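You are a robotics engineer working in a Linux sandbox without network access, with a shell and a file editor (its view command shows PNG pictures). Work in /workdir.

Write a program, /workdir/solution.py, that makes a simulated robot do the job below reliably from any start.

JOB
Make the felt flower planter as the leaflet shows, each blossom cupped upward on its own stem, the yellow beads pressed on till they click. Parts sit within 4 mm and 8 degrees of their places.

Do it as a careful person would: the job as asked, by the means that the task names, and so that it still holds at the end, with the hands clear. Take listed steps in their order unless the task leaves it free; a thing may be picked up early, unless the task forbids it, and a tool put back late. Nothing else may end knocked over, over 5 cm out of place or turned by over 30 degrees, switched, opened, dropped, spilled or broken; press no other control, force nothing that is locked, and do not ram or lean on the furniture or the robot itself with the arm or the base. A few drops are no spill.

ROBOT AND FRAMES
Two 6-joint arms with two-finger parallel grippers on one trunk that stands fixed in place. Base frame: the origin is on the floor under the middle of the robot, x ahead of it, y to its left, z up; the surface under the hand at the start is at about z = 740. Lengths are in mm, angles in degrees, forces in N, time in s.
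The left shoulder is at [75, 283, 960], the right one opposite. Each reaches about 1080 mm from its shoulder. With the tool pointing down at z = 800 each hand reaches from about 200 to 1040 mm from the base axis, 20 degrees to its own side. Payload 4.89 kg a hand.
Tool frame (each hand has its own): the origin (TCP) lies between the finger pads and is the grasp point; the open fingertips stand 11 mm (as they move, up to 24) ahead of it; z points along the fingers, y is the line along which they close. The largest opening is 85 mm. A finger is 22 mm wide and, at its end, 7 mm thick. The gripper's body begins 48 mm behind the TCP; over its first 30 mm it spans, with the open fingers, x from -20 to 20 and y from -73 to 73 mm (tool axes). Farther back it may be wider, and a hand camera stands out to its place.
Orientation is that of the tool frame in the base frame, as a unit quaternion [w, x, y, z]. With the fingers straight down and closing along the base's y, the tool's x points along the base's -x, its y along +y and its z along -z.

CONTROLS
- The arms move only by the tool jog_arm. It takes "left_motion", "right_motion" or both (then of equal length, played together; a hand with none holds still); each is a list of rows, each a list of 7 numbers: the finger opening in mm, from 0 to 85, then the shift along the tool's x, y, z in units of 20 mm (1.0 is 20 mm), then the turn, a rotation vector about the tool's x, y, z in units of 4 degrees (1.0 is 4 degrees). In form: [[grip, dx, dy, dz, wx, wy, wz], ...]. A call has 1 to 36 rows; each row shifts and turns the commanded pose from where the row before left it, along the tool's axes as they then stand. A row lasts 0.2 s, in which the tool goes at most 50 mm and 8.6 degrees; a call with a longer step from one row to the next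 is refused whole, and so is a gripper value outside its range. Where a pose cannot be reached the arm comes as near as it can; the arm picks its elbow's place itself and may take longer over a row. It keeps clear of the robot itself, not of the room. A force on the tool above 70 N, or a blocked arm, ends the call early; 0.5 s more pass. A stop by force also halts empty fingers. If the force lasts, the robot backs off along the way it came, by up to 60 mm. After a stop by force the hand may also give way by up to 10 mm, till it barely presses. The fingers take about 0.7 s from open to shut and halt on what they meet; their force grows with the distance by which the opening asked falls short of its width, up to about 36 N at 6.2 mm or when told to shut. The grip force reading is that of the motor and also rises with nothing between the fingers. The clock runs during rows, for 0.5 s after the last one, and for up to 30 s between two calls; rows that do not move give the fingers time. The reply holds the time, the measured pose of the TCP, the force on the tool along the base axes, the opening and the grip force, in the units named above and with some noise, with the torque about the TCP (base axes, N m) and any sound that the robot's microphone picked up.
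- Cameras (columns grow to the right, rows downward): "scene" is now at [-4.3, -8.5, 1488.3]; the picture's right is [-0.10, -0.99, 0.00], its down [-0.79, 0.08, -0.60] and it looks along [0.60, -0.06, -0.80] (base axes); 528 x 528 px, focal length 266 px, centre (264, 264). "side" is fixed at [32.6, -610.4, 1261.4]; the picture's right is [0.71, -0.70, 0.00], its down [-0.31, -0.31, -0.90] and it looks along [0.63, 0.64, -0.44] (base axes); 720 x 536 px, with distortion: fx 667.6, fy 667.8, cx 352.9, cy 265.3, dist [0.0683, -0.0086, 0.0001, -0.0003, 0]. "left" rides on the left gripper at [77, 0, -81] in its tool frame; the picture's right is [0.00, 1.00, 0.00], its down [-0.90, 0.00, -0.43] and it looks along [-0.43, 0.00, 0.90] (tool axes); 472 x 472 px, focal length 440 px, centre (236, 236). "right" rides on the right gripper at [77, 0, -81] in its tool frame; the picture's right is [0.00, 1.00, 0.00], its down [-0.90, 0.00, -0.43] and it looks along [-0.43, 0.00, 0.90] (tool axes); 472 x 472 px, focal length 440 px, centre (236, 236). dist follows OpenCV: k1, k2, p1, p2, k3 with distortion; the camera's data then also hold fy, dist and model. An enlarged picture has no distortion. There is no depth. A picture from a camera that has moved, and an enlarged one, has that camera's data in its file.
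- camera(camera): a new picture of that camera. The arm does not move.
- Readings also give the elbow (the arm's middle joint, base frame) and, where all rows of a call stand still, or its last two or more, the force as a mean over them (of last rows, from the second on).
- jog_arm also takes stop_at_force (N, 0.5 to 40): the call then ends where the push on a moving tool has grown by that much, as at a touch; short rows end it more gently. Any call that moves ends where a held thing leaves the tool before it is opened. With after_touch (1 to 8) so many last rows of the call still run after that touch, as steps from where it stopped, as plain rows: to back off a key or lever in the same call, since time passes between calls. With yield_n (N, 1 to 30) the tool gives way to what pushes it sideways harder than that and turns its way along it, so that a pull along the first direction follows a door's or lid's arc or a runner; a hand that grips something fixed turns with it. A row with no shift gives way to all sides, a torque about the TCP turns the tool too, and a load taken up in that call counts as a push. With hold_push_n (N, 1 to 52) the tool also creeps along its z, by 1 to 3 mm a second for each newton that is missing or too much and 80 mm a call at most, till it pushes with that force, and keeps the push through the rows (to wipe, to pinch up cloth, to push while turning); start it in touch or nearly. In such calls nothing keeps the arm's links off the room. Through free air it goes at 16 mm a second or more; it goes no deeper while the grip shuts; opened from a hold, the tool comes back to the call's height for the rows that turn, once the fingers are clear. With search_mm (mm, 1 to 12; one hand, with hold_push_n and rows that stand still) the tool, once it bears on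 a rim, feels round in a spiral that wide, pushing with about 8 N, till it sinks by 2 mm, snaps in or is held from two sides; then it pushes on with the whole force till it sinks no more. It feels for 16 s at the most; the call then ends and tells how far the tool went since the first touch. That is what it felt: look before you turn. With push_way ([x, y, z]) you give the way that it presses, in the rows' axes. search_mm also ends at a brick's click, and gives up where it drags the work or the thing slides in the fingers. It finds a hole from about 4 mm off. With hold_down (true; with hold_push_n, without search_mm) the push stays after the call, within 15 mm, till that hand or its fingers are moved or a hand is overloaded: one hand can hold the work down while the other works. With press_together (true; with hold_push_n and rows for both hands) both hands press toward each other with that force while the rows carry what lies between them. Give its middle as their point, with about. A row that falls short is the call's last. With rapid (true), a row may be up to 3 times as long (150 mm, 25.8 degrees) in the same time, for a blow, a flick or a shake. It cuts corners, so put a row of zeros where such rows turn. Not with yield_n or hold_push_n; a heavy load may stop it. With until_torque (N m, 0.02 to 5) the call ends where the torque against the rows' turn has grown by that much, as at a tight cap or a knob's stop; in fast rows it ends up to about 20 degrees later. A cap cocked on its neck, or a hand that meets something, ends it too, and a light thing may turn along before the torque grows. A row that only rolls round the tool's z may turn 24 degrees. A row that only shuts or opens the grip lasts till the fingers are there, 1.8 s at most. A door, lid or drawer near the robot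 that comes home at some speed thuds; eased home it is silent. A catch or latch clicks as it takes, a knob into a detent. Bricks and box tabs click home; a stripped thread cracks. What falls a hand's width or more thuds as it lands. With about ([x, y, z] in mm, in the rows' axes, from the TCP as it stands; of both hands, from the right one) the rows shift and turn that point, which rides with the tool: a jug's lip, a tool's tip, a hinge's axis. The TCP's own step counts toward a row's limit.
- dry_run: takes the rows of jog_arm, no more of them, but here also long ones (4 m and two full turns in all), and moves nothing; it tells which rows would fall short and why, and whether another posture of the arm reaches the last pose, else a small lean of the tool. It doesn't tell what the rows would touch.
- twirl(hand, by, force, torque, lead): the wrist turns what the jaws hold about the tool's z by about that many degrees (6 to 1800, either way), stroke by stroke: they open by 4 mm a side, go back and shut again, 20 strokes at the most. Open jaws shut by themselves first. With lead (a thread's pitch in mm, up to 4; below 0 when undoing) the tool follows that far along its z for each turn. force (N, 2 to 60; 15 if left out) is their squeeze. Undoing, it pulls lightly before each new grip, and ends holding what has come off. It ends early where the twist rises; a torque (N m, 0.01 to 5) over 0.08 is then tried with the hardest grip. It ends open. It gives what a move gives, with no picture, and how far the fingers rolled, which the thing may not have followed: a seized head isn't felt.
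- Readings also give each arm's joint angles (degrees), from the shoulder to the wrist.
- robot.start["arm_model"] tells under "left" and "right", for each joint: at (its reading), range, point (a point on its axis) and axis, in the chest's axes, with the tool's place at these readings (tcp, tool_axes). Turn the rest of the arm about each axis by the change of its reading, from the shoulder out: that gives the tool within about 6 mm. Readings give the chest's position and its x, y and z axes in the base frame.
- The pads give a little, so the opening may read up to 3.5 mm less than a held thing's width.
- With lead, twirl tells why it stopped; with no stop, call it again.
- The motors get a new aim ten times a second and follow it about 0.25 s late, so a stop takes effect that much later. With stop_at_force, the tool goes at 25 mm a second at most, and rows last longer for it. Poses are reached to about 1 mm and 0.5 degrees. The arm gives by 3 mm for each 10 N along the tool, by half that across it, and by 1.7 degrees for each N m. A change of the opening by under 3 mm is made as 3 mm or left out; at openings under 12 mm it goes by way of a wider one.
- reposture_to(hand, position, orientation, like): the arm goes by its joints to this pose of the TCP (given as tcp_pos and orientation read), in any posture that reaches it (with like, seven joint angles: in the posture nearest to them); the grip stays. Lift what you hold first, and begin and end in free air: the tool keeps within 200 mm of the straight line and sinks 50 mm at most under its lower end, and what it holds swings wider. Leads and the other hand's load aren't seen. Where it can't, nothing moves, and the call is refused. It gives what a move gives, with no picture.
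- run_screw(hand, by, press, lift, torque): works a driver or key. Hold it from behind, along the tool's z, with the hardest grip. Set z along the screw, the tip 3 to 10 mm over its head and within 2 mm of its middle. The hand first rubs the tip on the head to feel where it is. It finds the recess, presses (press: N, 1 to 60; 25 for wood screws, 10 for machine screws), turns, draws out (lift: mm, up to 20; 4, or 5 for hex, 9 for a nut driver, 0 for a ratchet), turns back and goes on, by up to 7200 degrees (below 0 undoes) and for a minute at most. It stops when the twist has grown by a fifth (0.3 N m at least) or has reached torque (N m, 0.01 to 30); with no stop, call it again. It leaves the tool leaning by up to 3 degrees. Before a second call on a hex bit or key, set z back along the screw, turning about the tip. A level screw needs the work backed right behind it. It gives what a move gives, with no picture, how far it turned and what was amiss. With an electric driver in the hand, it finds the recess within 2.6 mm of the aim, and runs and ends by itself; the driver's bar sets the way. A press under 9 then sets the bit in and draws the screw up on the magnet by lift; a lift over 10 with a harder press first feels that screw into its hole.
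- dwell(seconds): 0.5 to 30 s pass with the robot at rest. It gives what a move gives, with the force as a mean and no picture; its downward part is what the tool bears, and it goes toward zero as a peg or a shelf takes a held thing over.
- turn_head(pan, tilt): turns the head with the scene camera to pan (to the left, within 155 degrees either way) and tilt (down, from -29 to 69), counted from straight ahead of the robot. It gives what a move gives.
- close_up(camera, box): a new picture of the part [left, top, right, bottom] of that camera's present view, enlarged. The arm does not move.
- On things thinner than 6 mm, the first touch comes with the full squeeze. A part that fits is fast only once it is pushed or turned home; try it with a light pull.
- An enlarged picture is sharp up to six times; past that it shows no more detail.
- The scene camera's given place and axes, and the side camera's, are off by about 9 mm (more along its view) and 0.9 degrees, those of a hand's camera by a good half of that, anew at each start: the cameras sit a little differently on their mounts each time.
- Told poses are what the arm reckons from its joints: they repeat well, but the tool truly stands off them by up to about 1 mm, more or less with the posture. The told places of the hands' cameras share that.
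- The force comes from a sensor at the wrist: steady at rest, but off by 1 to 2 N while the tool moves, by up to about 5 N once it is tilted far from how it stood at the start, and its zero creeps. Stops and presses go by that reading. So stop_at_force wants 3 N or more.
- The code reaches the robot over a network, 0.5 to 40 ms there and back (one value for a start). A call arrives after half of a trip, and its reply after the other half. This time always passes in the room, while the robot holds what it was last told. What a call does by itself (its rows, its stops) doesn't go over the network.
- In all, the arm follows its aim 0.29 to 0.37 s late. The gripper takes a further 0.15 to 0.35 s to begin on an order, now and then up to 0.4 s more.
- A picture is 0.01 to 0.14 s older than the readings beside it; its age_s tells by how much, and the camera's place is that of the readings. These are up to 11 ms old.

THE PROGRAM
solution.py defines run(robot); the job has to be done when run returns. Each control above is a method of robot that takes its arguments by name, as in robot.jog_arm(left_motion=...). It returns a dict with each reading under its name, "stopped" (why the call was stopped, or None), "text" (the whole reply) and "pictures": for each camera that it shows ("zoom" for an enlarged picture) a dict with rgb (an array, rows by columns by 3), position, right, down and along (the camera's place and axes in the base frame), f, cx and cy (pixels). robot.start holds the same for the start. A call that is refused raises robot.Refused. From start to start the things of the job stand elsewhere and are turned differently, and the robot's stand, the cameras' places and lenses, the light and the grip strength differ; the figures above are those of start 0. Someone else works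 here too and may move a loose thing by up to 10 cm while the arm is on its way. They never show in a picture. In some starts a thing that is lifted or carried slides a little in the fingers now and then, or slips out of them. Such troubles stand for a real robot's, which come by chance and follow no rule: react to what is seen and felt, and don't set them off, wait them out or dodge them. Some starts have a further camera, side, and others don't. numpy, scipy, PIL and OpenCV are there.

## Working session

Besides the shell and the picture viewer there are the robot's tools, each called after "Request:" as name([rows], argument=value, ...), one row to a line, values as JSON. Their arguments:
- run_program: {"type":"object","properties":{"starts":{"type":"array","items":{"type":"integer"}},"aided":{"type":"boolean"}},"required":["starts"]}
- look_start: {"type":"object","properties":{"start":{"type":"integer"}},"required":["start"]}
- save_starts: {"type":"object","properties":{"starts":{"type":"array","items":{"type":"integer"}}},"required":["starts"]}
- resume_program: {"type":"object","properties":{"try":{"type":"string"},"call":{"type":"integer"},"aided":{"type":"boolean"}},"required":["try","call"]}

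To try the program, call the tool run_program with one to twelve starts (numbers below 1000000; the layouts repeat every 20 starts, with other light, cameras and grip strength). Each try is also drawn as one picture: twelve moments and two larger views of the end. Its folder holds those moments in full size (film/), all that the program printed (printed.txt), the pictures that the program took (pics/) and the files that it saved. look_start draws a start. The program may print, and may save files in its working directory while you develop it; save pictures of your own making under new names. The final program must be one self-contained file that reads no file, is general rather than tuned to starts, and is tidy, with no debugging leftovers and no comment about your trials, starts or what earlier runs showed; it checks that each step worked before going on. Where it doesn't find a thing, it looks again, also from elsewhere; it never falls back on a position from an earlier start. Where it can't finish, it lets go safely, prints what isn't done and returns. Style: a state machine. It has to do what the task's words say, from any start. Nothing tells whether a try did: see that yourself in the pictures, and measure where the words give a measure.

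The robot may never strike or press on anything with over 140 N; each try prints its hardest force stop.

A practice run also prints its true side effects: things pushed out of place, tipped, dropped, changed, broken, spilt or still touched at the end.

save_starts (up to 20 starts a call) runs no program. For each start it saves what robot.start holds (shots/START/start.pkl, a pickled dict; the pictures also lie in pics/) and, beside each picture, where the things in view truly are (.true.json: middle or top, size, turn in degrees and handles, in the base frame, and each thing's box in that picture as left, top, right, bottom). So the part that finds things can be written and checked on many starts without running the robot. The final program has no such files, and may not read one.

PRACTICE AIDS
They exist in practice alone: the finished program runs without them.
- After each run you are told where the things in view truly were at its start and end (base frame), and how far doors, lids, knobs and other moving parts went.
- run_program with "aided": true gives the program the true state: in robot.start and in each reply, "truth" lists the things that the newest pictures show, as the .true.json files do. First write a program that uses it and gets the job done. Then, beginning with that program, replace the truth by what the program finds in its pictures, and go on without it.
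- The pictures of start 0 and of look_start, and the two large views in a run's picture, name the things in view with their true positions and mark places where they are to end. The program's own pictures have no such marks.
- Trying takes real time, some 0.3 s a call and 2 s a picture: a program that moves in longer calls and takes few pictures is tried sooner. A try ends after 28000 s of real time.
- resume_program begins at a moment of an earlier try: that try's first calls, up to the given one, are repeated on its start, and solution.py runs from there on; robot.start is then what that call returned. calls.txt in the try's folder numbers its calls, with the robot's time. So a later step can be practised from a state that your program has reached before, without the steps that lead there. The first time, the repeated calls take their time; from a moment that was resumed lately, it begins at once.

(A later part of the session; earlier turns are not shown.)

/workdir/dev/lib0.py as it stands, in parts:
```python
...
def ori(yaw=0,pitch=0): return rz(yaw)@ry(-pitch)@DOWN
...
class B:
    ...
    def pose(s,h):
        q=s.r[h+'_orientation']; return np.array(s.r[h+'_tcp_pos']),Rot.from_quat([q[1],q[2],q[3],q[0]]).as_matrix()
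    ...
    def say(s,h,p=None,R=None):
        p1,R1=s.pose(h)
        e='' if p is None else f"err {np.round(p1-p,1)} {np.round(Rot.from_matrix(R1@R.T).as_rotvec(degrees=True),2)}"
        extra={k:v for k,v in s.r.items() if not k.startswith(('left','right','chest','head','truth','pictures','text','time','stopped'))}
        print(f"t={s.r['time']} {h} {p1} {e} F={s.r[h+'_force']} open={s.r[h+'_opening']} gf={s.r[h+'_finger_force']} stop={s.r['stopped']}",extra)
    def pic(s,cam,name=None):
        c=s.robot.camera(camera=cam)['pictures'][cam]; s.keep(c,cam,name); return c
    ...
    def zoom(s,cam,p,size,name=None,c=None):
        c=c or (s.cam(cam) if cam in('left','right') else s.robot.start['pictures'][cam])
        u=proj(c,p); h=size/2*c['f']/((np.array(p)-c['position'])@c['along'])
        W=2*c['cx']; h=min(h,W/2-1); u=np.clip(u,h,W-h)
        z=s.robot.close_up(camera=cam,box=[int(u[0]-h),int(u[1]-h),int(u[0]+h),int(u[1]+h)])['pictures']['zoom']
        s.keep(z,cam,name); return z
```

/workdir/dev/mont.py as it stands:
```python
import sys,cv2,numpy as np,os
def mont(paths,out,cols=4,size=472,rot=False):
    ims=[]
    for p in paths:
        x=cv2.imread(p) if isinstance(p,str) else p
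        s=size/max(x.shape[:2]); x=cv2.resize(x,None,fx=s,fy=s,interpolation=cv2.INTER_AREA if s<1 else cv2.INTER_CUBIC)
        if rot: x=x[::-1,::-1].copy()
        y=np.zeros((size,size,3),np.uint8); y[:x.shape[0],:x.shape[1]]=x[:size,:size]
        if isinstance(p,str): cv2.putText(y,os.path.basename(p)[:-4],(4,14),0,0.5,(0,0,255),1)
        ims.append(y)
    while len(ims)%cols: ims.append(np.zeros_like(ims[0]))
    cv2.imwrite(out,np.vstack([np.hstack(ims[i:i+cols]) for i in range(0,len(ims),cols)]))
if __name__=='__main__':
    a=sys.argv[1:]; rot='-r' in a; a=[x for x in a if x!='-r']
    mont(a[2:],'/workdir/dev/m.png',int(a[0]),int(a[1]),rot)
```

```bash
cd /workdir/runs/007_start0; python3 - <<'E'
import pickle,numpy as np
from scipy.spatial.transform import Rotation as Rot
np.set_printoptions(suppress=True,precision=2)
for t,p,R,q,Q,j,tm in pickle.load(open('log.pkl','rb')):
    f=lambda v:' '.join('%.1f'%x for x in v)
    print(t,f(q-[600,-60,900]),'|',f(q-p),'|',' '.join('%.2f'%x for x in Rot.from_matrix(Q@R.T).as_rotvec(degrees=True)),'|',f([j[i] for i in (0,1,3,4,5,6)]) if t.startswith('ramp') else '')
E
```

```text
go 0.1 0.3 0.4 | 0.1 0.3 0.4 | -0.11 0.00 0.00 | 
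ramp0 0.2 0.2 0.2 | -0.0 0.2 0.2 | 0.00 0.00 0.00 | 21.8 27.4 92.5 119.9 90.0 21.8
ramp0 0.2 0.2 0.2 | -0.3 0.2 0.2 | 0.00 0.00 0.00 | 21.8 27.4 92.5 119.9 90.0 21.8
ramp0 0.2 0.2 0.2 | -0.5 0.2 0.2 | 0.00 0.00 0.00 | 21.8 27.4 92.5 119.9 90.0 21.8
ramp0 1.5 0.1 0.4 | 0.5 0.1 0.4 | 0.00 0.00 0.00 | 21.7 27.5 92.3 119.8 90.0 21.7
ramp0 1.4 0.1 0.3 | 0.1 0.1 0.3 | 0.00 0.00 0.00 | 21.7 27.5 92.3 119.8 90.0 21.7
ramp0 1.4 0.2 0.3 | -0.1 0.2 0.3 | 0.00 0.00 0.00 | 21.7 27.5 92.3 119.8 90.0 21.7
ramp0 1.4 0.2 0.3 | -0.4 0.2 0.3 | 0.00 0.00 0.00 | 21.7 27.5 92.3 119.8 90.0 21.7
ramp0 1.4 0.1 0.3 | -0.6 0.1 0.3 | 0.00 0.00 0.00 | 21.7 27.5 92.3 119.8 90.0 21.7
ramp0 2.4 -0.1 0.2 | 0.1 -0.1 0.2 | 0.00 0.00 0.00 | 21.7 27.6 92.2 119.8 90.0 21.7
ramp0 2.4 0.0 0.1 | -0.1 0.0 0.1 | 0.00 0.00 0.00 | 21.7 27.6 92.2 119.8 90.0 21.7
ramp0 2.4 0.0 0.1 | -0.4 0.0 0.1 | 0.00 0.00 0.00 | 21.7 27.6 92.2 119.8 90.0 21.7
ramp0 2.4 0.0 0.1 | -0.6 0.0 0.1 | 0.00 0.00 0.00 | 21.7 27.6 92.2 119.8 90.0 21.7
ramp1 2.4 0.0 0.1 | -0.6 -0.2 0.1 | 0.00 0.00 0.00 | 21.7 27.6 92.2 119.8 90.0 21.7
ramp1 2.4 0.0 0.1 | -0.6 -0.5 0.1 | 0.00 0.00 0.00 | 21.7 27.6 92.2 119.8 90.0 21.7
ramp1 2.5 1.0 0.1 | -0.5 0.2 0.1 | 0.00 0.00 0.00 | 21.8 27.6 92.1 119.7 90.0 21.8
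ramp1 2.5 1.0 0.0 | -0.5 0.0 0.0 | 0.00 0.00 0.00 | 21.8 27.6 92.1 119.7 90.0 21.8
ramp1 2.5 1.0 0.1 | -0.5 -0.2 0.1 | 0.00 0.00 0.00 | 21.8 27.6 92.1 119.7 90.0 21.8
ramp1 2.5 1.0 0.1 | -0.5 -0.5 0.1 | 0.00 0.00 0.00 | 21.8 27.6 92.1 119.7 90.0 21.8
ramp1 2.5 1.0 0.1 | -0.5 -0.8 0.1 | 0.00 0.00 0.00 | 21.8 27.6 92.1 119.7 90.0 21.8
ramp1 2.5 1.8 0.2 | -0.5 -0.2 0.2 | 0.00 0.00 0.00 | 21.9 27.7 92.0 119.7 90.0 21.9
ramp1 2.5 1.9 0.2 | -0.5 -0.4 0.2 | 0.00 0.00 0.00 | 21.9 27.7 92.0 119.7 90.0 21.9
ramp1 2.5 1.9 0.2 | -0.5 -0.6 0.2 | 0.00 0.00 0.00 | 21.9 27.7 92.0 119.7 90.0 21.9
ramp1 2.5 1.9 0.2 | -0.5 -0.9 0.2 | 0.00 0.00 0.00 | 21.9 27.7 92.0 119.7 90.0 21.9
ramp1 2.5 1.9 0.2 | -0.5 -1.1 0.2 | 0.00 0.00 0.00 | 21.9 27.7 92.0 119.7 90.0 21.9
ramp2 2.5 1.9 0.2 | -0.5 -1.1 -0.0 | 0.00 0.00 0.00 | 21.9 27.7 92.0 119.7 90.0 21.9
ramp2 2.5 1.9 0.2 | -0.5 -1.1 -0.3 | 0.00 0.00 0.00 | 21.9 27.7 92.0 119.7 90.0 21.9
ramp2 2.5 1.9 0.2 | -0.5 -1.1 -0.5 | 0.00 0.00 0.00 | 21.9 27.7 92.0 119.7 90.0 21.9
ramp2 2.5 1.9 0.2 | -0.5 -1.1 -0.8 | 0.00 0.00 0.00 | 21.9 27.7 92.0 119.7 90.0 21.9
ramp2 2.7 2.2 1.2 | -0.3 -0.8 -0.0 | 0.00 0.00 0.00 | 21.9 27.6 91.9 119.5 90.0 21.9
ramp2 2.7 2.2 1.2 | -0.3 -0.8 -0.3 | 0.00 0.00 0.00 | 21.9 27.6 91.9 119.5 90.0 21.9
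ramp2 2.7 2.2 1.2 | -0.3 -0.8 -0.5 | 0.00 0.00 0.00 | 21.9 27.6 91.9 119.5 90.0 21.9
ramp2 2.7 2.2 1.2 | -0.3 -0.8 -0.8 | 0.00 0.00 0.00 | 21.9 27.6 91.9 119.5 90.0 21.9
ramp2 2.7 2.2 1.2 | -0.3 -0.8 -1.0 | 0.00 0.00 0.00 | 21.9 27.6 91.9 119.5 90.0 21.9
ramp2 2.6 2.3 2.5 | -0.4 -0.7 0.0 | 0.00 0.00 0.00 | 21.9 27.6 91.8 119.4 90.0 21.9
ramp2 2.6 2.3 2.5 | -0.4 -0.7 -0.2 | 0.00 0.00 0.00 | 21.9 27.6 91.8 119.4 90.0 21.9
ramp2 2.6 2.3 2.5 | -0.4 -0.7 -0.5 | 0.00 0.00 0.00 | 21.9 27.6 91.8 119.4 90.0 21.9
rand 1.0 -3.4 -5.5 | -0.6 -0.6 0.0 | 0.00 0.00 0.00 | 
rand -6.4 2.9 4.0 | -0.6 -0.9 -1.0 | 0.00 0.00 0.00 | 
rand 1.3 2.5 0.2 | 0.0 -0.3 -0.3 | 0.00 0.00 0.00 | 
rand 4.6 2.9 -6.7 | -0.6 -0.9 -0.7 | 0.00 0.00 0.00 | 
rand 3.6 -6.7 2.2 | -0.7 -1.1 -0.6 | 0.11 0.00 0.00 | 
rand -4.6 3.4 0.1 | -0.7 -1.0 -0.4 | 0.00 0.00 0.00 | 
rand -2.8 -1.2 -6.0 | -0.4 -0.3 -0.3 | 0.00 0.00 0.00 | 
rand -4.7 1.3 1.0 | -0.2 -0.7 -0.8 | 0.00 0.00 0.00 | 
rand 0.4 -2.3 5.2 | -1.0 -0.9 -0.8 | 0.00 0.00 0.00 | 
rand 5.3 1.3 1.3 | -0.5 -0.9 -0.5 | 0.00 0.00 0.00 | 
big 14.7 -9.5 -29.9 | -0.4 -0.6 -0.7 | 0.00 0.00 0.00 | 
big 16.7 1.2 -15.7 | -1.0 -0.8 -0.5 | 0.00 0.00 0.00 | 
big -1.3 30.5 34.1 | -0.2 -0.7 -0.6 | 0.00 -0.11 0.00 | 
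big -12.1 4.9 -15.0 | -0.7 -0.8 -0.7 | 0.11 0.00 0.00 | 
big 7.2 -13.7 -8.9 | -0.3 -0.7 -0.2 | 0.11 0.00 0.00 | 
big 31.1 -22.2 9.1 | -0.1 -0.4 -0.8 | 0.00 0.00 0.00 | 
big -33.8 25.5 22.8 | -0.5 -1.1 -0.2 | 0.00 -0.11 0.00 | 
big -21.2 29.6 -35.7 | -0.3 -0.5 -0.4 | 0.00 0.11 0.00 | 
slow -2.5 -5.1 -1.6 | -0.5 -0.9 -1.0 | 0.00 0.00 0.00 | 
slow 3.1 -3.8 -6.8 | -0.5 -0.6 -1.4 | 0.00 0.00 0.00 | 
slow -1.2 -4.5 -6.0 | -0.1 -0.9 -1.1 | 0.00 0.00 0.00 | 
slow 0.6 -3.7 1.2 | -0.4 -1.3 -0.9 | 0.00 0.00 0.00 | 
slow -3.7 4.2 -2.4 | -0.1 -1.1 -0.8 | 0.00 0.00 0.00 | 
slow -5.1 0.1 4.2 | -0.4 -1.4 -0.9 | 0.00 0.00 0.00 | 
rz -5.1 0.1 4.1 | -0.4 -1.4 -1.0 | 0.00 0.00 -0.15 | 
rz -5.1 0.1 4.1 | -0.4 -1.4 -1.0 | 0.00 0.00 -0.30 | 
rz -5.1 0.1 4.2 | -0.4 -1.4 -0.9 | 0.00 0.00 0.01 | 
rz -5.1 0.1 4.2 | -0.4 -1.4 -0.9 | 0.00 0.00 -0.14 | 
rz -5.1 0.1 4.1 | -0.4 -1.4 -1.0 | 0.00 0.00 -0.29 | 
rz -5.1 0.2 4.2 | -0.4 -1.3 -0.9 | 0.00 0.00 0.13 | 
rz -5.1 0.1 4.1 | -0.4 -1.4 -1.0 | 0.00 0.00 -0.02 | 
rz -5.1 0.2 4.2 | -0.4 -1.3 -0.9 | 0.00 0.00 -0.17 | 
rx -5.1 0.1 4.1 | -0.4 -1.4 -1.0 | -0.15 0.00 -0.17 | 
rx -5.1 0.2 4.2 | -0.4 -1.3 -0.9 | -0.30 0.00 -0.17 | 
rx -5.1 0.1 4.2 | -0.4 -1.4 -0.9 | 0.01 -0.11 -0.17 | 
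rx -5.1 0.1 4.2 | -0.4 -1.4 -0.9 | -0.14 -0.11 -0.17 | 
rx -5.1 0.1 4.2 | -0.4 -1.4 -0.9 | -0.29 -0.11 -0.17 | 
rx -5.1 -0.1 4.3 | -0.4 -1.6 -0.8 | 0.13 -0.10 -0.17 | 
rx -5.2 0.0 4.2 | -0.5 -1.5 -0.9 | -0.02 -0.10 -0.17 | 
rx -5.2 0.0 4.2 | -0.5 -1.5 -0.9 | -0.17 -0.10 -0.17 | 
```

```bash
cd /workdir; cat > dev/cal0.py <<'E'
import sys,glob,pickle,numpy as np,cv2
sys.path.insert(0,'/workdir/dev')
from lib0 import *
from scipy.optimize import least_squares
from scipy.ndimage import map_coordinates
np.set_printoptions(suppress=True,precision=3,linewidth=150)
def load(n):
    c=pickle.load(open(n+'.pkl','rb')); c['rgb']=cv2.imread(n+'.png')[:,:,::-1]; return c
def back(c,uv,z):
    uv=np.atleast_2d(uv); d=c['along']+np.outer((uv[:,0]-c['cx'])/c['f'],c['right'])+np.outer((uv[:,1]-c['cy'])/c['f'],c['down'])
    return c['position']+d*((z-c['position'][2])/d[:,2])[:,None]
def projn(c,P):
    d=P-c['position']; w=d@c['along']
    return np.stack([c['cx']+c['f']*(d@c['right'])/w,c['cy']+c['f']*(d@c['down'])/w],-1)
def holes(c,z=783):
    b=c['rgb'][:,:,2].astype(np.float32)
    bg=cv2.morphologyEx(b,cv2.MORPH_CLOSE,np.ones((51,51)))
    m=((b<0.6*bg)&(bg>150)).astype(np.uint8)
    n,lab,st,cen=cv2.connectedComponentsWithStats(m)
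    out=[]
    for i in range(1,n):
        if st[i,4]<40: continue
        P=back(c,cen[i],z)[0]
        ys,xs=np.nonzero(lab==i); Q=back(c,np.c_[xs,ys],z)
        r=np.linalg.norm(Q-P,axis=1).max()
        if not 4<r<7.5 or not(500<P[0]<620): continue
        a=np.linspace(0,2*np.pi,48,endpoint=False); D=np.c_[np.cos(a),np.sin(a),0*a]
        for it in range(2):
            s=np.arange(r-1.5,r+2.5,.05)
            uv=projn(c,P+D[:,None]*s[None,:,None])-.5
            v=map_coordinates(b,[uv[...,1],uv[...,0]],order=3,mode='nearest')
            hi=v[:,-8:].mean(1,keepdims=True); lo=v.min(1,keepdims=True)
            t=(v-lo)/(hi-lo); k=len(s)-1-np.argmax(t[:,::-1]<.5,axis=1); k=np.minimum(k,len(s)-2)
            rr=s[k]+.05*(.5-t[np.arange(48),k])/(t[np.arange(48),k+1]-t[np.arange(48),k]+1e-9)
            A=np.c_[D[:,:2],np.ones(48)]; x=np.linalg.lstsq(A,rr,rcond=None)[0]; P=P+[x[0],x[1],0]; r=x[2]; e=np.std(rr-A@x)
        if e<.2: out.append((P,r,projn(c,P),e))
    return out
if __name__=='__main__':
  for h in ('right','left'):
    V=[load(n[:-4]) for n in sorted(glob.glob(f'/workdir/runs/006_start0/cal_{h}_*.png'))]
    obs=[]; lm=[]
    for k,c in enumerate(V):
        p,R=c['pose']; C=np.c_[c['right'],c['down'],c['along']]
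        if k<2: print('mount',R.T@(c['position']-p),(R.T@C).T.ravel(),c['f'])
        for P,r,uv,e in holes(c):
            j=[i for i,q in enumerate(lm) if np.linalg.norm(q[0]-P)<15]
            if not j: lm.append((P,r)); j=[len(lm)-1]
            obs.append((k,j[0],uv))
    def res(x):
        o=[]; dR=Rot.from_rotvec(x[3:6],degrees=True).as_matrix(); L=x[7:].reshape(-1,3)
        for k,j,uv in obs:
            c=V[k]; C=np.c_[c['right'],c['down'],c['along']]
            q=(C@dR).T@(L[j]-c['position']-C@x[:3]); f=c['f']*(1+x[6]/100)
            o.append((np.array([c['cx']+f*q[0]/q[2],c['cy']+f*q[1]/q[2]])-uv)*q[2]/f)
        return np.ravel(o)
    s=least_squares(res,np.r_[np.zeros(7),np.ravel([l[0] for l in lm])],loss='soft_l1',f_scale=.2)
    print(h,s.x[:7],'rms',s.fun.std()); L=s.x[7:].reshape(-1,3)
    for i in np.lexsort((L[:,1],L[:,0]>560)): print(L[i],round(lm[i][1],2))
    r=s.fun.reshape(-1,2)
    for k in range(len(V)):
        m=[i for i,o in enumerate(obs) if o[0]==k]
        if m: print(k,len(m),r[m].mean(0),r[m].std(0))
E
python3 dev/cal0.py
```

```text
mount [ 77.4   0.7 -81.8] [-0.001  1.    -0.003 -0.902 -0.002 -0.432 -0.432  0.002  0.902] 439.6
mount [ 76.339   0.709 -81.775] [-0.001  1.     0.    -0.902 -0.001 -0.433 -0.432 -0.001  0.902] 439.6
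right [-0.561 -0.592  8.441 -0.154  0.048  0.224 -0.208] rms 0.1254771718672125
[ 533.042 -154.196  783.401] 4.75
[532.81  -84.165 783.518] 4.88
[532.978 -14.023 784.006] 4.76
[532.887  56.067 783.994] 4.76
[ 573.035 -154.149  783.529] 5.73
[572.955 -84.236 783.766] 6.11
[572.918 -14.1   783.829] 6.04
[572.816  57.069 783.074] 5.8
0 2 [-0.059  0.116] [0.021 0.017]
1 5 [-0.036 -0.055] [0.077 0.039]
2 4 [ 0.158 -0.029] [0.091 0.034]
3 4 [-0.066 -0.007] [0.127 0.071]
4 6 [0.079 0.042] [0.078 0.057]
6 3 [-0.176 -0.077] [0.188 0.128]
7 2 [ 0.304 -0.091] [0.009 0.055]
8 1 [ 0.047 -0.051] [0. 0.]
9 3 [0.059 0.083] [0.085 0.048]
10 5 [-0.087  0.122] [0.043 0.058]
11 5 [-0.065 -0.11 ] [0.055 0.095]
mount [ 77.   -0.2 -81.7] [-0.002  1.    -0.002 -0.902 -0.002 -0.432 -0.432  0.001  0.902] 439.6
mount [ 77.001  -0.229 -81.6  ] [-0.002  1.     0.    -0.901 -0.002 -0.433 -0.433 -0.001  0.902] 439.6
left [-1.104 -4.102  1.68   0.149  0.093 -0.289 -0.195] rms 0.14945784500522472
[ 533.006 -155.035  783.681] 4.63
[532.98  -85.038 783.669] 4.74
[533.158 -14.879 783.827] 4.9
[533.317  55.137 784.094] 4.68
[ 572.995 -154.839  783.806] 5.65
[573.086 -84.948 783.953] 5.97
[573.147 -14.915 783.945] 5.9
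[573.292  55.121 784.186] 5.72
0 3 [-0.009  0.001] [0.067 0.056]
1 6 [ 0.128 -0.243] [0.066 0.082]
2 2 [ 0.051 -0.247] [0.041 0.009]
3 3 [ 0.293 -0.01 ] [0.126 0.067]
4 7 [-0.076  0.019] [0.04  0.088]
6 4 [-0.084  0.048] [0.241 0.094]
7 4 [-0.005  0.068] [0.039 0.113]
8 4 [-0.047 -0.02 ] [0.125 0.053]
9 1 [0.163 0.119] [0. 0.]
10 5 [-0.106  0.223] [0.057 0.075]
11 5 [-0.001  0.013] [0.026 0.046]
```

```bash
cd /workdir; cat > dev/lib1.py <<'E'
def ext(w): return 10.6+np.sqrt(57.5**2-(37-(85-w)/2)**2)-44
class B1(B):
    def __init__(s,robot):
        B.__init__(s,robot); s.aim={h:s.pose(h) for h in('left','right')}
    def go(s,h,p,R=None,g=None,step=40,still=0,say=False,**kw):
        p0,R0=s.aim[h]; p=np.array(p,float)
        if R is None:R=R0
        if g is not None:s.grip[h]=g
        rows=s.rows(p0,R0,p,R,s.grip[h],step,8)+[[s.grip[h],0,0,0,0,0,0]]*still
        for i in range(0,len(rows),36):
            s.r=s.robot.jog_arm(**{h+'_motion':rows[i:i+36]},**kw)
            if s.r['stopped']: break
        q,Q=s.pose(h)
        if s.r['stopped'] or kw: s.aim[h]=(q,Q)
        else:
            e=Rot.from_matrix(Q.T@R).as_rotvec(degrees=True)
            s.aim[h]=(q+np.clip((p-q)*.7,-.5,.5),Q@Rot.from_rotvec(np.clip(e*.7,-.2,.2),degrees=True).as_matrix())
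        if say: print(say,end=' '); s.say(h,p,R)
        return s.r
    def setgrip(s,h,g,say=False):
        s.grip[h]=g; s.r=s.robot.jog_arm(**{h+'_motion':[[g,0,0,0,0,0,0]]})
        if say: print(say,end=' '); s.say(h)
    def tr(s,n):
        s.r=s.r
        for e in s.r.get('truth',[]):
            if n in e['name']: print('   ',e['name'],e['centre'],e['yaw'],e['tilt'],e['foot_top_z'])
E
cat dev/lib0.py dev/lib1.py > solution.py; cat >> solution.py <<'E'
def run(robot):
    b=B1(robot)
    def xfer(h,name,src,dst,yaw,w0,w1,zt,zh,zd,dz,press,look=(0,0,0),w=None):
        R=ori(yaw); o=np.array([0,.85 if h=='right' else 0,0]); e=ext(w or w1)
        P=lambda q,z:np.array([q[0],q[1],z+e])+o
        b.go(h,P(src,zh),R,g=w0); b.go(h,P(src,zt+70),R,still=1); b.pic(h,name+'_0src'); b.go(h,P(src,zt),R,say=name+' at',still=1)
        b.setgrip(h,w1,say='grip'); b.zoom('side',[*src,zt+10],90,name+'_1grip')
        d=b.pose(h)[0]-P(src,zt); d[2]=0; d-=R[:,1]*(d@R[:,1])
        b.go(h,P(src,zt+30),R,step=10); b.go(h,P(src,zh),R,say='up')
        b.go(h,P(dst,zh),R); b.go(h,P(dst,zd+dz)+R@look,R,still=1); b.pic(h,name+'_2hold'); b.zoom('side',[*dst,zd+dz],150,name+'_3hold')
        b.go(h,P(dst,zd+dz)+d,R,still=1,say='over')
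        b.go(h,P(dst,zd)+d,R,step=4,stop_at_force=press,say='down'); print([l for l in b.r['text'].split('\n') if not l.startswith(('left','right','chest','head','time'))])
        b.zoom('side',[*dst,zd+10],90,name+'_4down')
        b.setgrip(h,w0,say='open'); b.go(h,P(dst,zd+60),R,step=20,still=1); b.pic(h,name+'_5after'); b.go(h,P(dst,zh),R)
        b.zoom('side',[*dst,zd+10],90,name+'_6after')
    b.go('left',[550,450,1000],ori(0,0))
    xfer('right','a',(690,40),(533,55),90,30,8,765,880,783,20,8,w=12)
    b.go('right',[550,-400,1000],ori(0,0))
    xfer('left','b',(690,260),(573,55),-90,34,11,820,930,815,45,8,w=16)
    xfer('left','c',(520,241),(573,55),-72,64,49,762,920,835,50,3,look=(-30,0,0),w=52)
    b.go('left',[550,450,1000],ori(0,0))
    b.r=robot.close_up(camera='scene',box=[200,200,300,300])
    xfer('right','d',(590,-329),(573,55),72,46,32,763.5,920,835,50,3,look=(-25,0,0),w=35)
    b.go('right',[580,-200,860],ori(0,0),g=30,still=1); b.pic('right','e_0'); b.zoom('right',[628,-204,756],40,'e_1')
    b.go('right',[540,-200,850],ori(0,35),g=30,still=1); b.zoom('right',[628,-204,756],40,'e_2')
    b.go('right',[550,-400,1000],ori(0,0))
E
```

```text
(no output)
```

Request:
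run_program(starts=[0], aided=true)

```text
start 0: the program ran to its end; ended at 95 s after 90 calls; force stops 0; side effects: none; picture: runs/008_start0/film.png
truly, at the start (base frame, mm): short stem middle [690.0, 260.0, 802.0], turned -90.0 degrees; felt leaf middle [690.0, 40.0, 786.0], turned -90.0 degrees; large purple blossom middle [520.0, 241.0, 764.0], turned -90.0 degrees; small white blossom middle [590.0, -329.0, 764.0], turned -90.0 degrees; long stem middle [690.0, 212.0, 819.0], turned -90.0 degrees; felt leaf middle [690.0, -20.0, 786.0], turned -90.0 degrees; large pink blossom middle [608.0, 241.0, 764.0], turned -90.0 degrees; small purple blossom middle [515.0, -251.0, 764.0], turned -90.0 degrees; short stem middle [690.0, 116.0, 802.0], turned -90.0 degrees; felt leaf middle [690.0, -80.0, 786.0], turned -90.0 degrees; large blue blossom middle [520.0, 153.0, 764.0], turned -90.0 degrees; small pink blossom middle [590.0, -251.0, 764.0], turned -90.0 degrees; long stem middle [690.0, 164.0, 819.0], turned -90.0 degrees; felt leaf middle [690.0, -140.0, 786.0], turned -90.0 degrees; large white blossom middle [608.0, 153.0, 764.0], turned -90.0 degrees; small blue blossom middle [515.0, -329.0, 764.0], turned -90.0 degrees
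truly, at the end (base frame, mm): short stem middle [573.0, 55.0, 816.0], turned -76.0 degrees; felt leaf middle [533.0, 55.0, 804.0], turned -90.0 degrees; large purple blossom middle [573.0, 53.0, 858.0], turned -86.0 degrees; small white blossom middle [573.0, 54.0, 861.0], turned -91.0 degrees; long stem middle [690.0, 212.0, 819.0], turned -90.0 degrees; felt leaf middle [690.0, -20.0, 786.0], turned -90.0 degrees; large pink blossom middle [608.0, 241.0, 764.0], turned -90.0 degrees; small purple blossom middle [515.0, -251.0, 764.0], turned -90.0 degrees; short stem middle [690.0, 116.0, 802.0], turned -90.0 degrees; felt leaf middle [690.0, -80.0, 786.0], turned -90.0 degrees; large blue blossom middle [520.0, 153.0, 764.0], turned -90.0 degrees; small pink blossom middle [590.0, -251.0, 764.0], turned -90.0 degrees; long stem middle [690.0, 164.0, 819.0], turned -90.0 degrees; felt leaf middle [690.0, -140.0, 786.0], turned -90.0 degrees; large white blossom middle [608.0, 153.0, 764.0], turned -90.0 degrees; small blue blossom middle [515.0, -329.0, 764.0], turned -90.0 degrees
=[-0.7, -0.4, 0.6] open=15.6 gf=18.7 stop=stopped in row 10 (left hand): the force on the tool changed by as much as was asked; the commanded pose now lies on the row's line, as far along as the tool got {}
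["stopped in row 10 (left hand): the force on the tool changed by as much as was asked; the commanded pose now lies on the row's line, as far along as the tool got"]
open t=41.8 left [573.1  54.7 856.5]  F=[-0.7, -0.3, 0.1] open=34.3 gf=0.1 stop=None {}
c at t=48.5 left [519.6 240.9 782.9] err [-0.4 -0.1  0.6] [0.04 0.25 0.3 ] F=[-0.7, -0.6, -0.6] open=64.5 gf=0.0 stop=None {}
grip t=49.9 left [519.5 240.9 782.1]  F=[-0.4, -0.5, -0.2] open=54.3 gf=23.3 stop=None {}
up t=52.6 left [519.2 240.8 940. ] err [-0.8 -0.2 -0.3] [ 0.09 -0.07  0.3 ] F=[-0.6, 0.1, -0.4] open=54.3 gf=23.1 stop=None {}
over t=58.2 left [572.8  54.  905.5] err [-0.2 -1.1  0.2] [ 0.03 -0.16 -0.34] F=[-0.7, 0.0, -0.2] open=54.3 gf=23.5 stop=None {}
down t=59.9 left [573.   53.9 891.2] err [ 0.  -1.2 35.9] [ 0.03 -0.16 -0.34] F=[-0.3, -0.5, 0.6] open=54.3 gf=23.1 stop=stopped in row 6 (left hand): the force on the tool changed by as much as was asked; the commanded pose now lies on the row's line, as far along as the tool got {}
["stopped in row 6 (left hand): the force on the tool changed by as much as was asked; the commanded pose now lies on the row's line, as far along as the tool got"]
open t=61.2 left [573.   53.9 891.2]  F=[-0.5, -0.2, -0.8] open=64.5 gf=0.1 stop=None {}
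d at t=71.4 right [ 590.1 -328.2  786.1] err [ 0.1 -0.1 -0.2] [ 0.04 -0.25  0.34] F=[-0.5, -0.5, 0.0] open=46.4 gf=0.0 stop=None {}
grip t=72.8 right [ 590.2 -328.3  786.3]  F=[2.2, -0.3, -0.6] open=36.3 gf=19.7 stop=None {}
up t=75.7 right [ 589.4 -328.2  943. ] err [-0.6 -0.1  0.2] [ 0.05  0.32 -0.23] F=[-0.5, -1.1, -1.1] open=36.3 gf=19.8 stop=None {}
over t=81.6 right [572.5  55.3 907.9] err [-0.5 -0.5  0.1] [-0.19 -0.13  0.18] F=[-0.1, 0.1, -1.1] open=36.3 gf=19.6 stop=None {}
down t=83.8 right [573.4  55.7 884.2] err [ 0.4 -0.1 26.4] [-0.19 -0.13  0.18] F=[0.4, -0.6, 1.0] open=36.3 gf=19.7 stop=stopped in row 8 (right hand): the force on the tool changed by as much as was asked; the commanded pose now lies on the row's line, as far along as the tool got {}
["stopped in row 8 (right hand): the force on the tool changed by as much as was asked; the commanded pose now lies on the row's line, as far along as the tool got"]
open t=85.9 right [572.5  56.  884.1]  F=[0.4, -0.8, -0.3] open=45.5 gf=0.1 stop=None {}
```

```bash
cd /workdir/runs/008_start0; cut -c1-150 printed.txt; python3 ../../dev/mont.py 7 285 [abcd]_?*.png
```

```text
a at t=7.1 right [689.9  40.2 788.9] err [-0.1 -0.6 -0.2] [-0.08 -0.08  0.32] F=[0.1, 0.2, 0.2] open=29.9 gf=0.0 stop=None {}
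grip t=9.1 right [689.8  40.2 789.6]  F=[-0.1, 0.4, -0.4] open=7.7 gf=15.1 stop=None {}
up t=11.8 right [689.7  40.4 904.7] err [-0.3 -0.5  0.6] [-0.08 -0.24 -0.16] F=[0.6, 0.2, -0.5] open=7.7 gf=15.2 stop=None {}
over t=15.5 right [533.4  55.4 826.7] err [ 0.4  0.2 -0.4] [0.   0.16 0.32] F=[0.4, 0.0, 0.4] open=7.7 gf=15.3 stop=None {}
down t=17.1 right [533.2  55.5 807.6] err [0.2 0.3 0.5] [0.   0.16 0.32] F=[0.2, 0.4, 1.0] open=7.7 gf=15.6 stop=None {}
[]
open t=18.4 right [533.2  55.4 807.6]  F=[0.1, 0.1, 0.1] open=30.4 gf=0.0 stop=None {}
b at t=29.4 left [689.6 259.8 844.2] err [-0.4 -0.2  0.2] [ 0.16  0.   -0.  ] F=[-0.6, -0.2, -0.1] open=33.7 gf=0.1 stop=None {}
grip t=31.2 left [689.5 259.7 844.2]  F=[-0.6, 0.0, 0.2] open=16.1 gf=18.3 stop=None {}
up t=33.6 left [690.1 259.8 954.2] err [ 0.1 -0.2  0.2] [ 0.16  0.   -0.  ] F=[-0.6, 0.2, -1.0] open=16.1 gf=18.3 stop=None {}
over t=37.7 left [573.1  54.8 884.7] err [0.1 0.1 0.7] [-0.16 -0.   -0.  ] F=[-1.0, 0.4, 0.7] open=15.6 gf=18.1 stop=None {}
down t=40.3 left [573.1  54.7 856.5] err [ 0.1  0.  17.5] [-0.16 -0.16 -0.  ] F=[-0.7, -0.4, 0.6] open=15.6 gf=18.7 stop=stopped in row 10 (left hand)
["stopped in row 10 (left hand): the force on the tool changed by as much as was asked; the commanded pose now lies on the row's line, as far along as
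open t=41.8 left [573.1  54.7 856.5]  F=[-0.7, -0.3, 0.1] open=34.3 gf=0.1 stop=None {}
c at t=48.5 left [519.6 240.9 782.9] err [-0.4 -0.1  0.6] [0.04 0.25 0.3 ] F=[-0.7, -0.6, -0.6] open=64.5 gf=0.0 stop=None {}
grip t=49.9 left [519.5 240.9 782.1]  F=[-0.4, -0.5, -0.2] open=54.3 gf=23.3 stop=None {}
up t=52.6 left [519.2 240.8 940. ] err [-0.8 -0.2 -0.3] [ 0.09 -0.07  0.3 ] F=[-0.6, 0.1, -0.4] open=54.3 gf=23.1 stop=None {}
over t=58.2 left [572.8  54.  905.5] err [-0.2 -1.1  0.2] [ 0.03 -0.16 -0.34] F=[-0.7, 0.0, -0.2] open=54.3 gf=23.5 stop=None {}
down t=59.9 left [573.   53.9 891.2] err [ 0.  -1.2 35.9] [ 0.03 -0.16 -0.34] F=[-0.3, -0.5, 0.6] open=54.3 gf=23.1 stop=stopped in row 6 (left hand):
["stopped in row 6 (left hand): the force on the tool changed by as much as was asked; the commanded pose now lies on the row's line, as far along as 
open t=61.2 left [573.   53.9 891.2]  F=[-0.5, -0.2, -0.8] open=64.5 gf=0.1 stop=None {}
d at t=71.4 right [ 590.1 -328.2  786.1] err [ 0.1 -0.1 -0.2] [ 0.04 -0.25  0.34] F=[-0.5, -0.5, 0.0] open=46.4 gf=0.0 stop=None {}
grip t=72.8 right [ 590.2 -328.3  786.3]  F=[2.2, -0.3, -0.6] open=36.3 gf=19.7 stop=None {}
up t=75.7 right [ 589.4 -328.2  943. ] err [-0.6 -0.1  0.2] [ 0.05  0.32 -0.23] F=[-0.5, -1.1, -1.1] open=36.3 gf=19.8 stop=None {}
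over t=81.6 right [572.5  55.3 907.9] err [-0.5 -0.5  0.1] [-0.19 -0.13  0.18] F=[-0.1, 0.1, -1.1] open=36.3 gf=19.6 stop=None {}
down t=83.8 right [573.4  55.7 884.2] err [ 0.4 -0.1 26.4] [-0.19 -0.13  0.18] F=[0.4, -0.6, 1.0] open=36.3 gf=19.7 stop=stopped in row 8 (right hand)
["stopped in row 8 (right hand): the force on the tool changed by as much as was asked; the commanded pose now lies on the row's line, as far along as
open t=85.9 right [572.5  56.  884.1]  F=[0.4, -0.8, -0.3] open=45.5 gf=0.1 stop=None {}
```

View /workdir/dev/m.png

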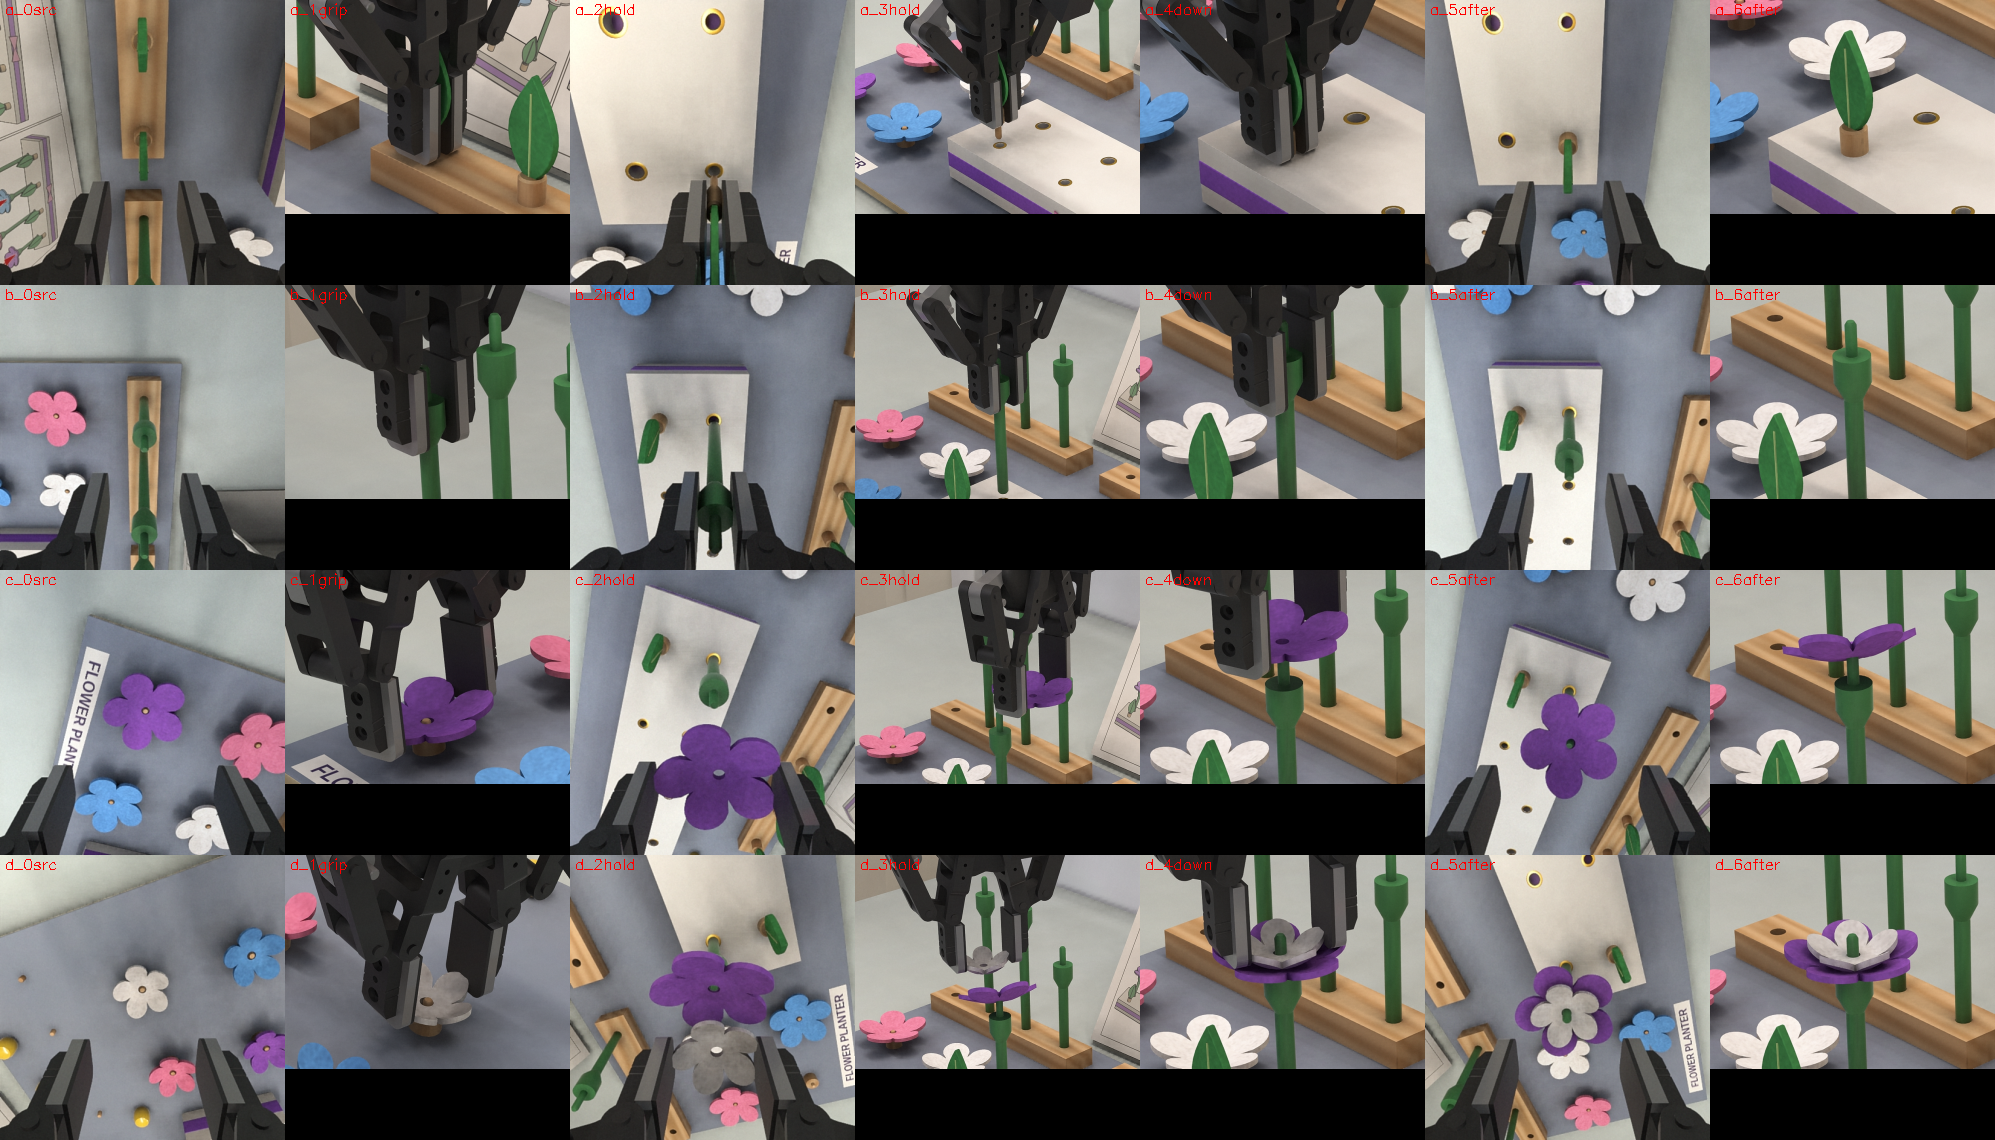

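```bash
cd /workdir/runs/008_start0; python3 - <<'E'
import cv2
x=cv2.imread('a_2hold.png'); cv2.imwrite('crop.png',x[250:450,136:336])
x=cv2.imread('d_6after.png'); cv2.imwrite('crop2.png',x[60:460,160:560])
E
python3 ../../dev/mont.py 3 500 crop.png e_1.png e_2.png crop2.png c_2hold.png d_2hold.png
```

```text
(no output)
```

View /workdir/dev/m.png

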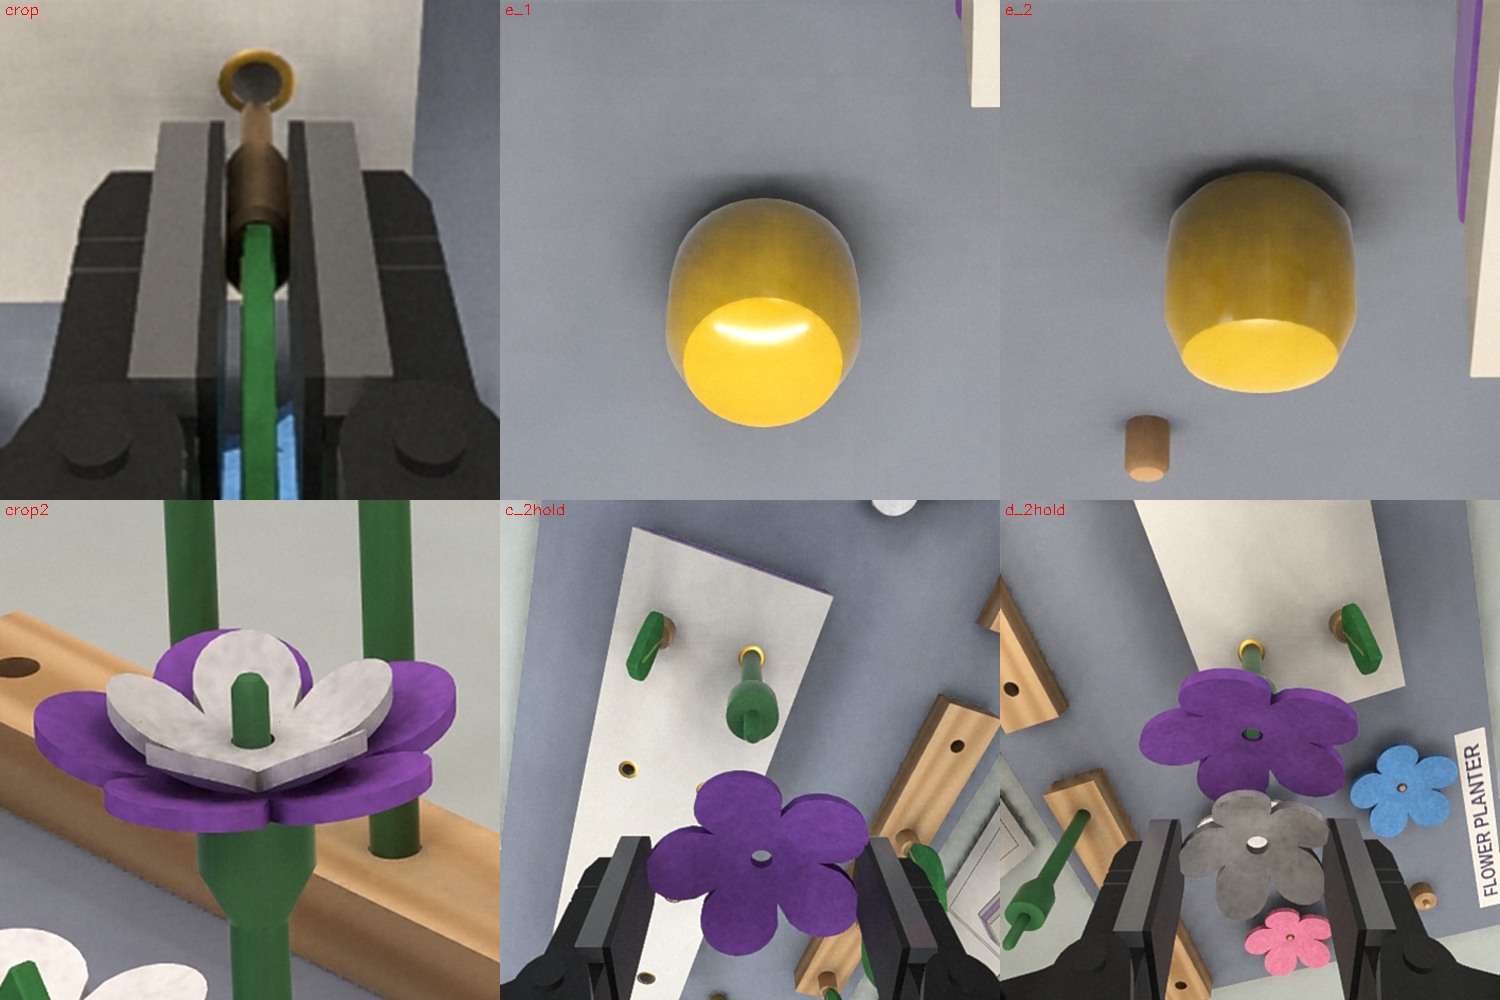

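```bash
cd /workdir; python3 - <<'E'
import pickle,numpy as np
from scipy.spatial.transform import Rotation as Rot
np.set_printoptions(suppress=True,precision=4,linewidth=200)
for i in range(0,20,2):
    s=pickle.load(open(f'shots/{i}/start.pkl','rb')); o=[]
    for h in('left','right'):
        c=s['pictures'][h]; q=s[h+'_orientation']; R=Rot.from_quat([*q[1:],q[0]]).as_matrix()
        o.append(f"{np.round(R.T@(c['position']-s[h+'_tcp_pos']),1)} {R.T@c['right']} {(R.T@c['along'])[0]:.4f} {c['f']} {c['rgb'].shape[0]} {'dist' in c}")
    c=s['pictures']['scene']
    print(i,*o,c['f'],c['rgb'].shape[0],'dist' in c,c['position'],s['head pan, tilt'])
E
```

```text
0 [ 77.4  -0.2 -81.7] [-0.0017  1.     -0.0019] -0.4319 439.6 472 False [ 77.1   0.3 -81.8] [-0.0015  1.     -0.0023] -0.4314 439.6 472 False 266.1 528 False [  -4.3   -8.5 1488.3] [-5.9, 52.8]
2 [ 76.8   0.3 -81.6] [0.002  1.     0.0007] -0.4315 439.6 472 False [ 76.8  -0.1 -81.5] [0.0005 1.     0.0002] -0.4320 439.6 472 False 273.1 528 False [  -5.9   11.  1486.8] [7.8, 53.8]
4 [ 77.   -0.2 -81.6] [ 0.      1.     -0.0022] -0.4309 439.6 472 False [ 76.5   0.3 -81.7] [-0.0008  1.     -0.0028] -0.4300 439.6 472 False 259.8 528 False [   7.2    5.4 1505.2] [3.3, 41.7]
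6 [ 76.8   0.  -81.7] [-0.0008  1.      0.0002] -0.4281 439.6 472 False [ 75.    0.1 -78.2] [-0.0003  1.      0.0005] -0.4282 439.6 472 False 198.0 528 False [   0.9   -0.8 1494.7] [-0.5, 48.5]
8 [ 76.8  -0.3 -81.7] [-0.0009  1.     -0.0005] -0.4290 439.6 472 False [ 77.5  -0.1 -81.6] [-0.0008  1.      0.    ] -0.4304 439.6 472 False 272.1 528 False [   0.5   -2.4 1483.9] [-1.6, 52.2]
10 [ 76.6   0.2 -81.7] [-0.0009  1.      0.0021] -0.4300 439.6 472 False [ 76.9   0.5 -81.5] [-0.0008  1.      0.0018] -0.4308 439.6 472 False 231.8 528 False [  -4.5   -9.8 1488.3] [-6.9, 52.8]
12 [ 76.6   0.1 -81.6] [ 0.0001  1.     -0.0003] -0.4302 439.6 472 False [ 76.7  -0.3 -81.6] [ 0.0001  1.     -0.0011] -0.4304 439.6 472 False 256.2 528 False [  -4.6   -8.9 1488. ] [-6.3, 52.9]
14 [ 76.8  -0.3 -81.8] [0.0002 1.     0.0008] -0.4312 439.6 472 False [ 77.5  -0.3 -81.9] [0.0003 1.     0.0003] -0.4303 439.6 472 False 226.4 528 False [   8.5    3.9 1507.7] [2.4, 40.2]
16 [ 76.9   0.3 -81.6] [ 0.0007  1.     -0.0008] -0.4328 439.6 472 False [ 76.7  -0.5 -81.6] [ 0.0007  1.     -0.0008] -0.4319 439.6 472 False 249.9 528 False [   2.5  -27.9 1504.2] [-17.5, 42.3]
18 [ 76.7  -0.4 -81.9] [-0.0005  1.      0.0005] -0.4300 439.6 472 False [ 77.4   0.1 -81.5] [ 0.      1.     -0.0001] -0.4303 439.6 472 False 233.2 528 False [   6.5   -7.3 1504.2] [-4.5, 42.4]
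```

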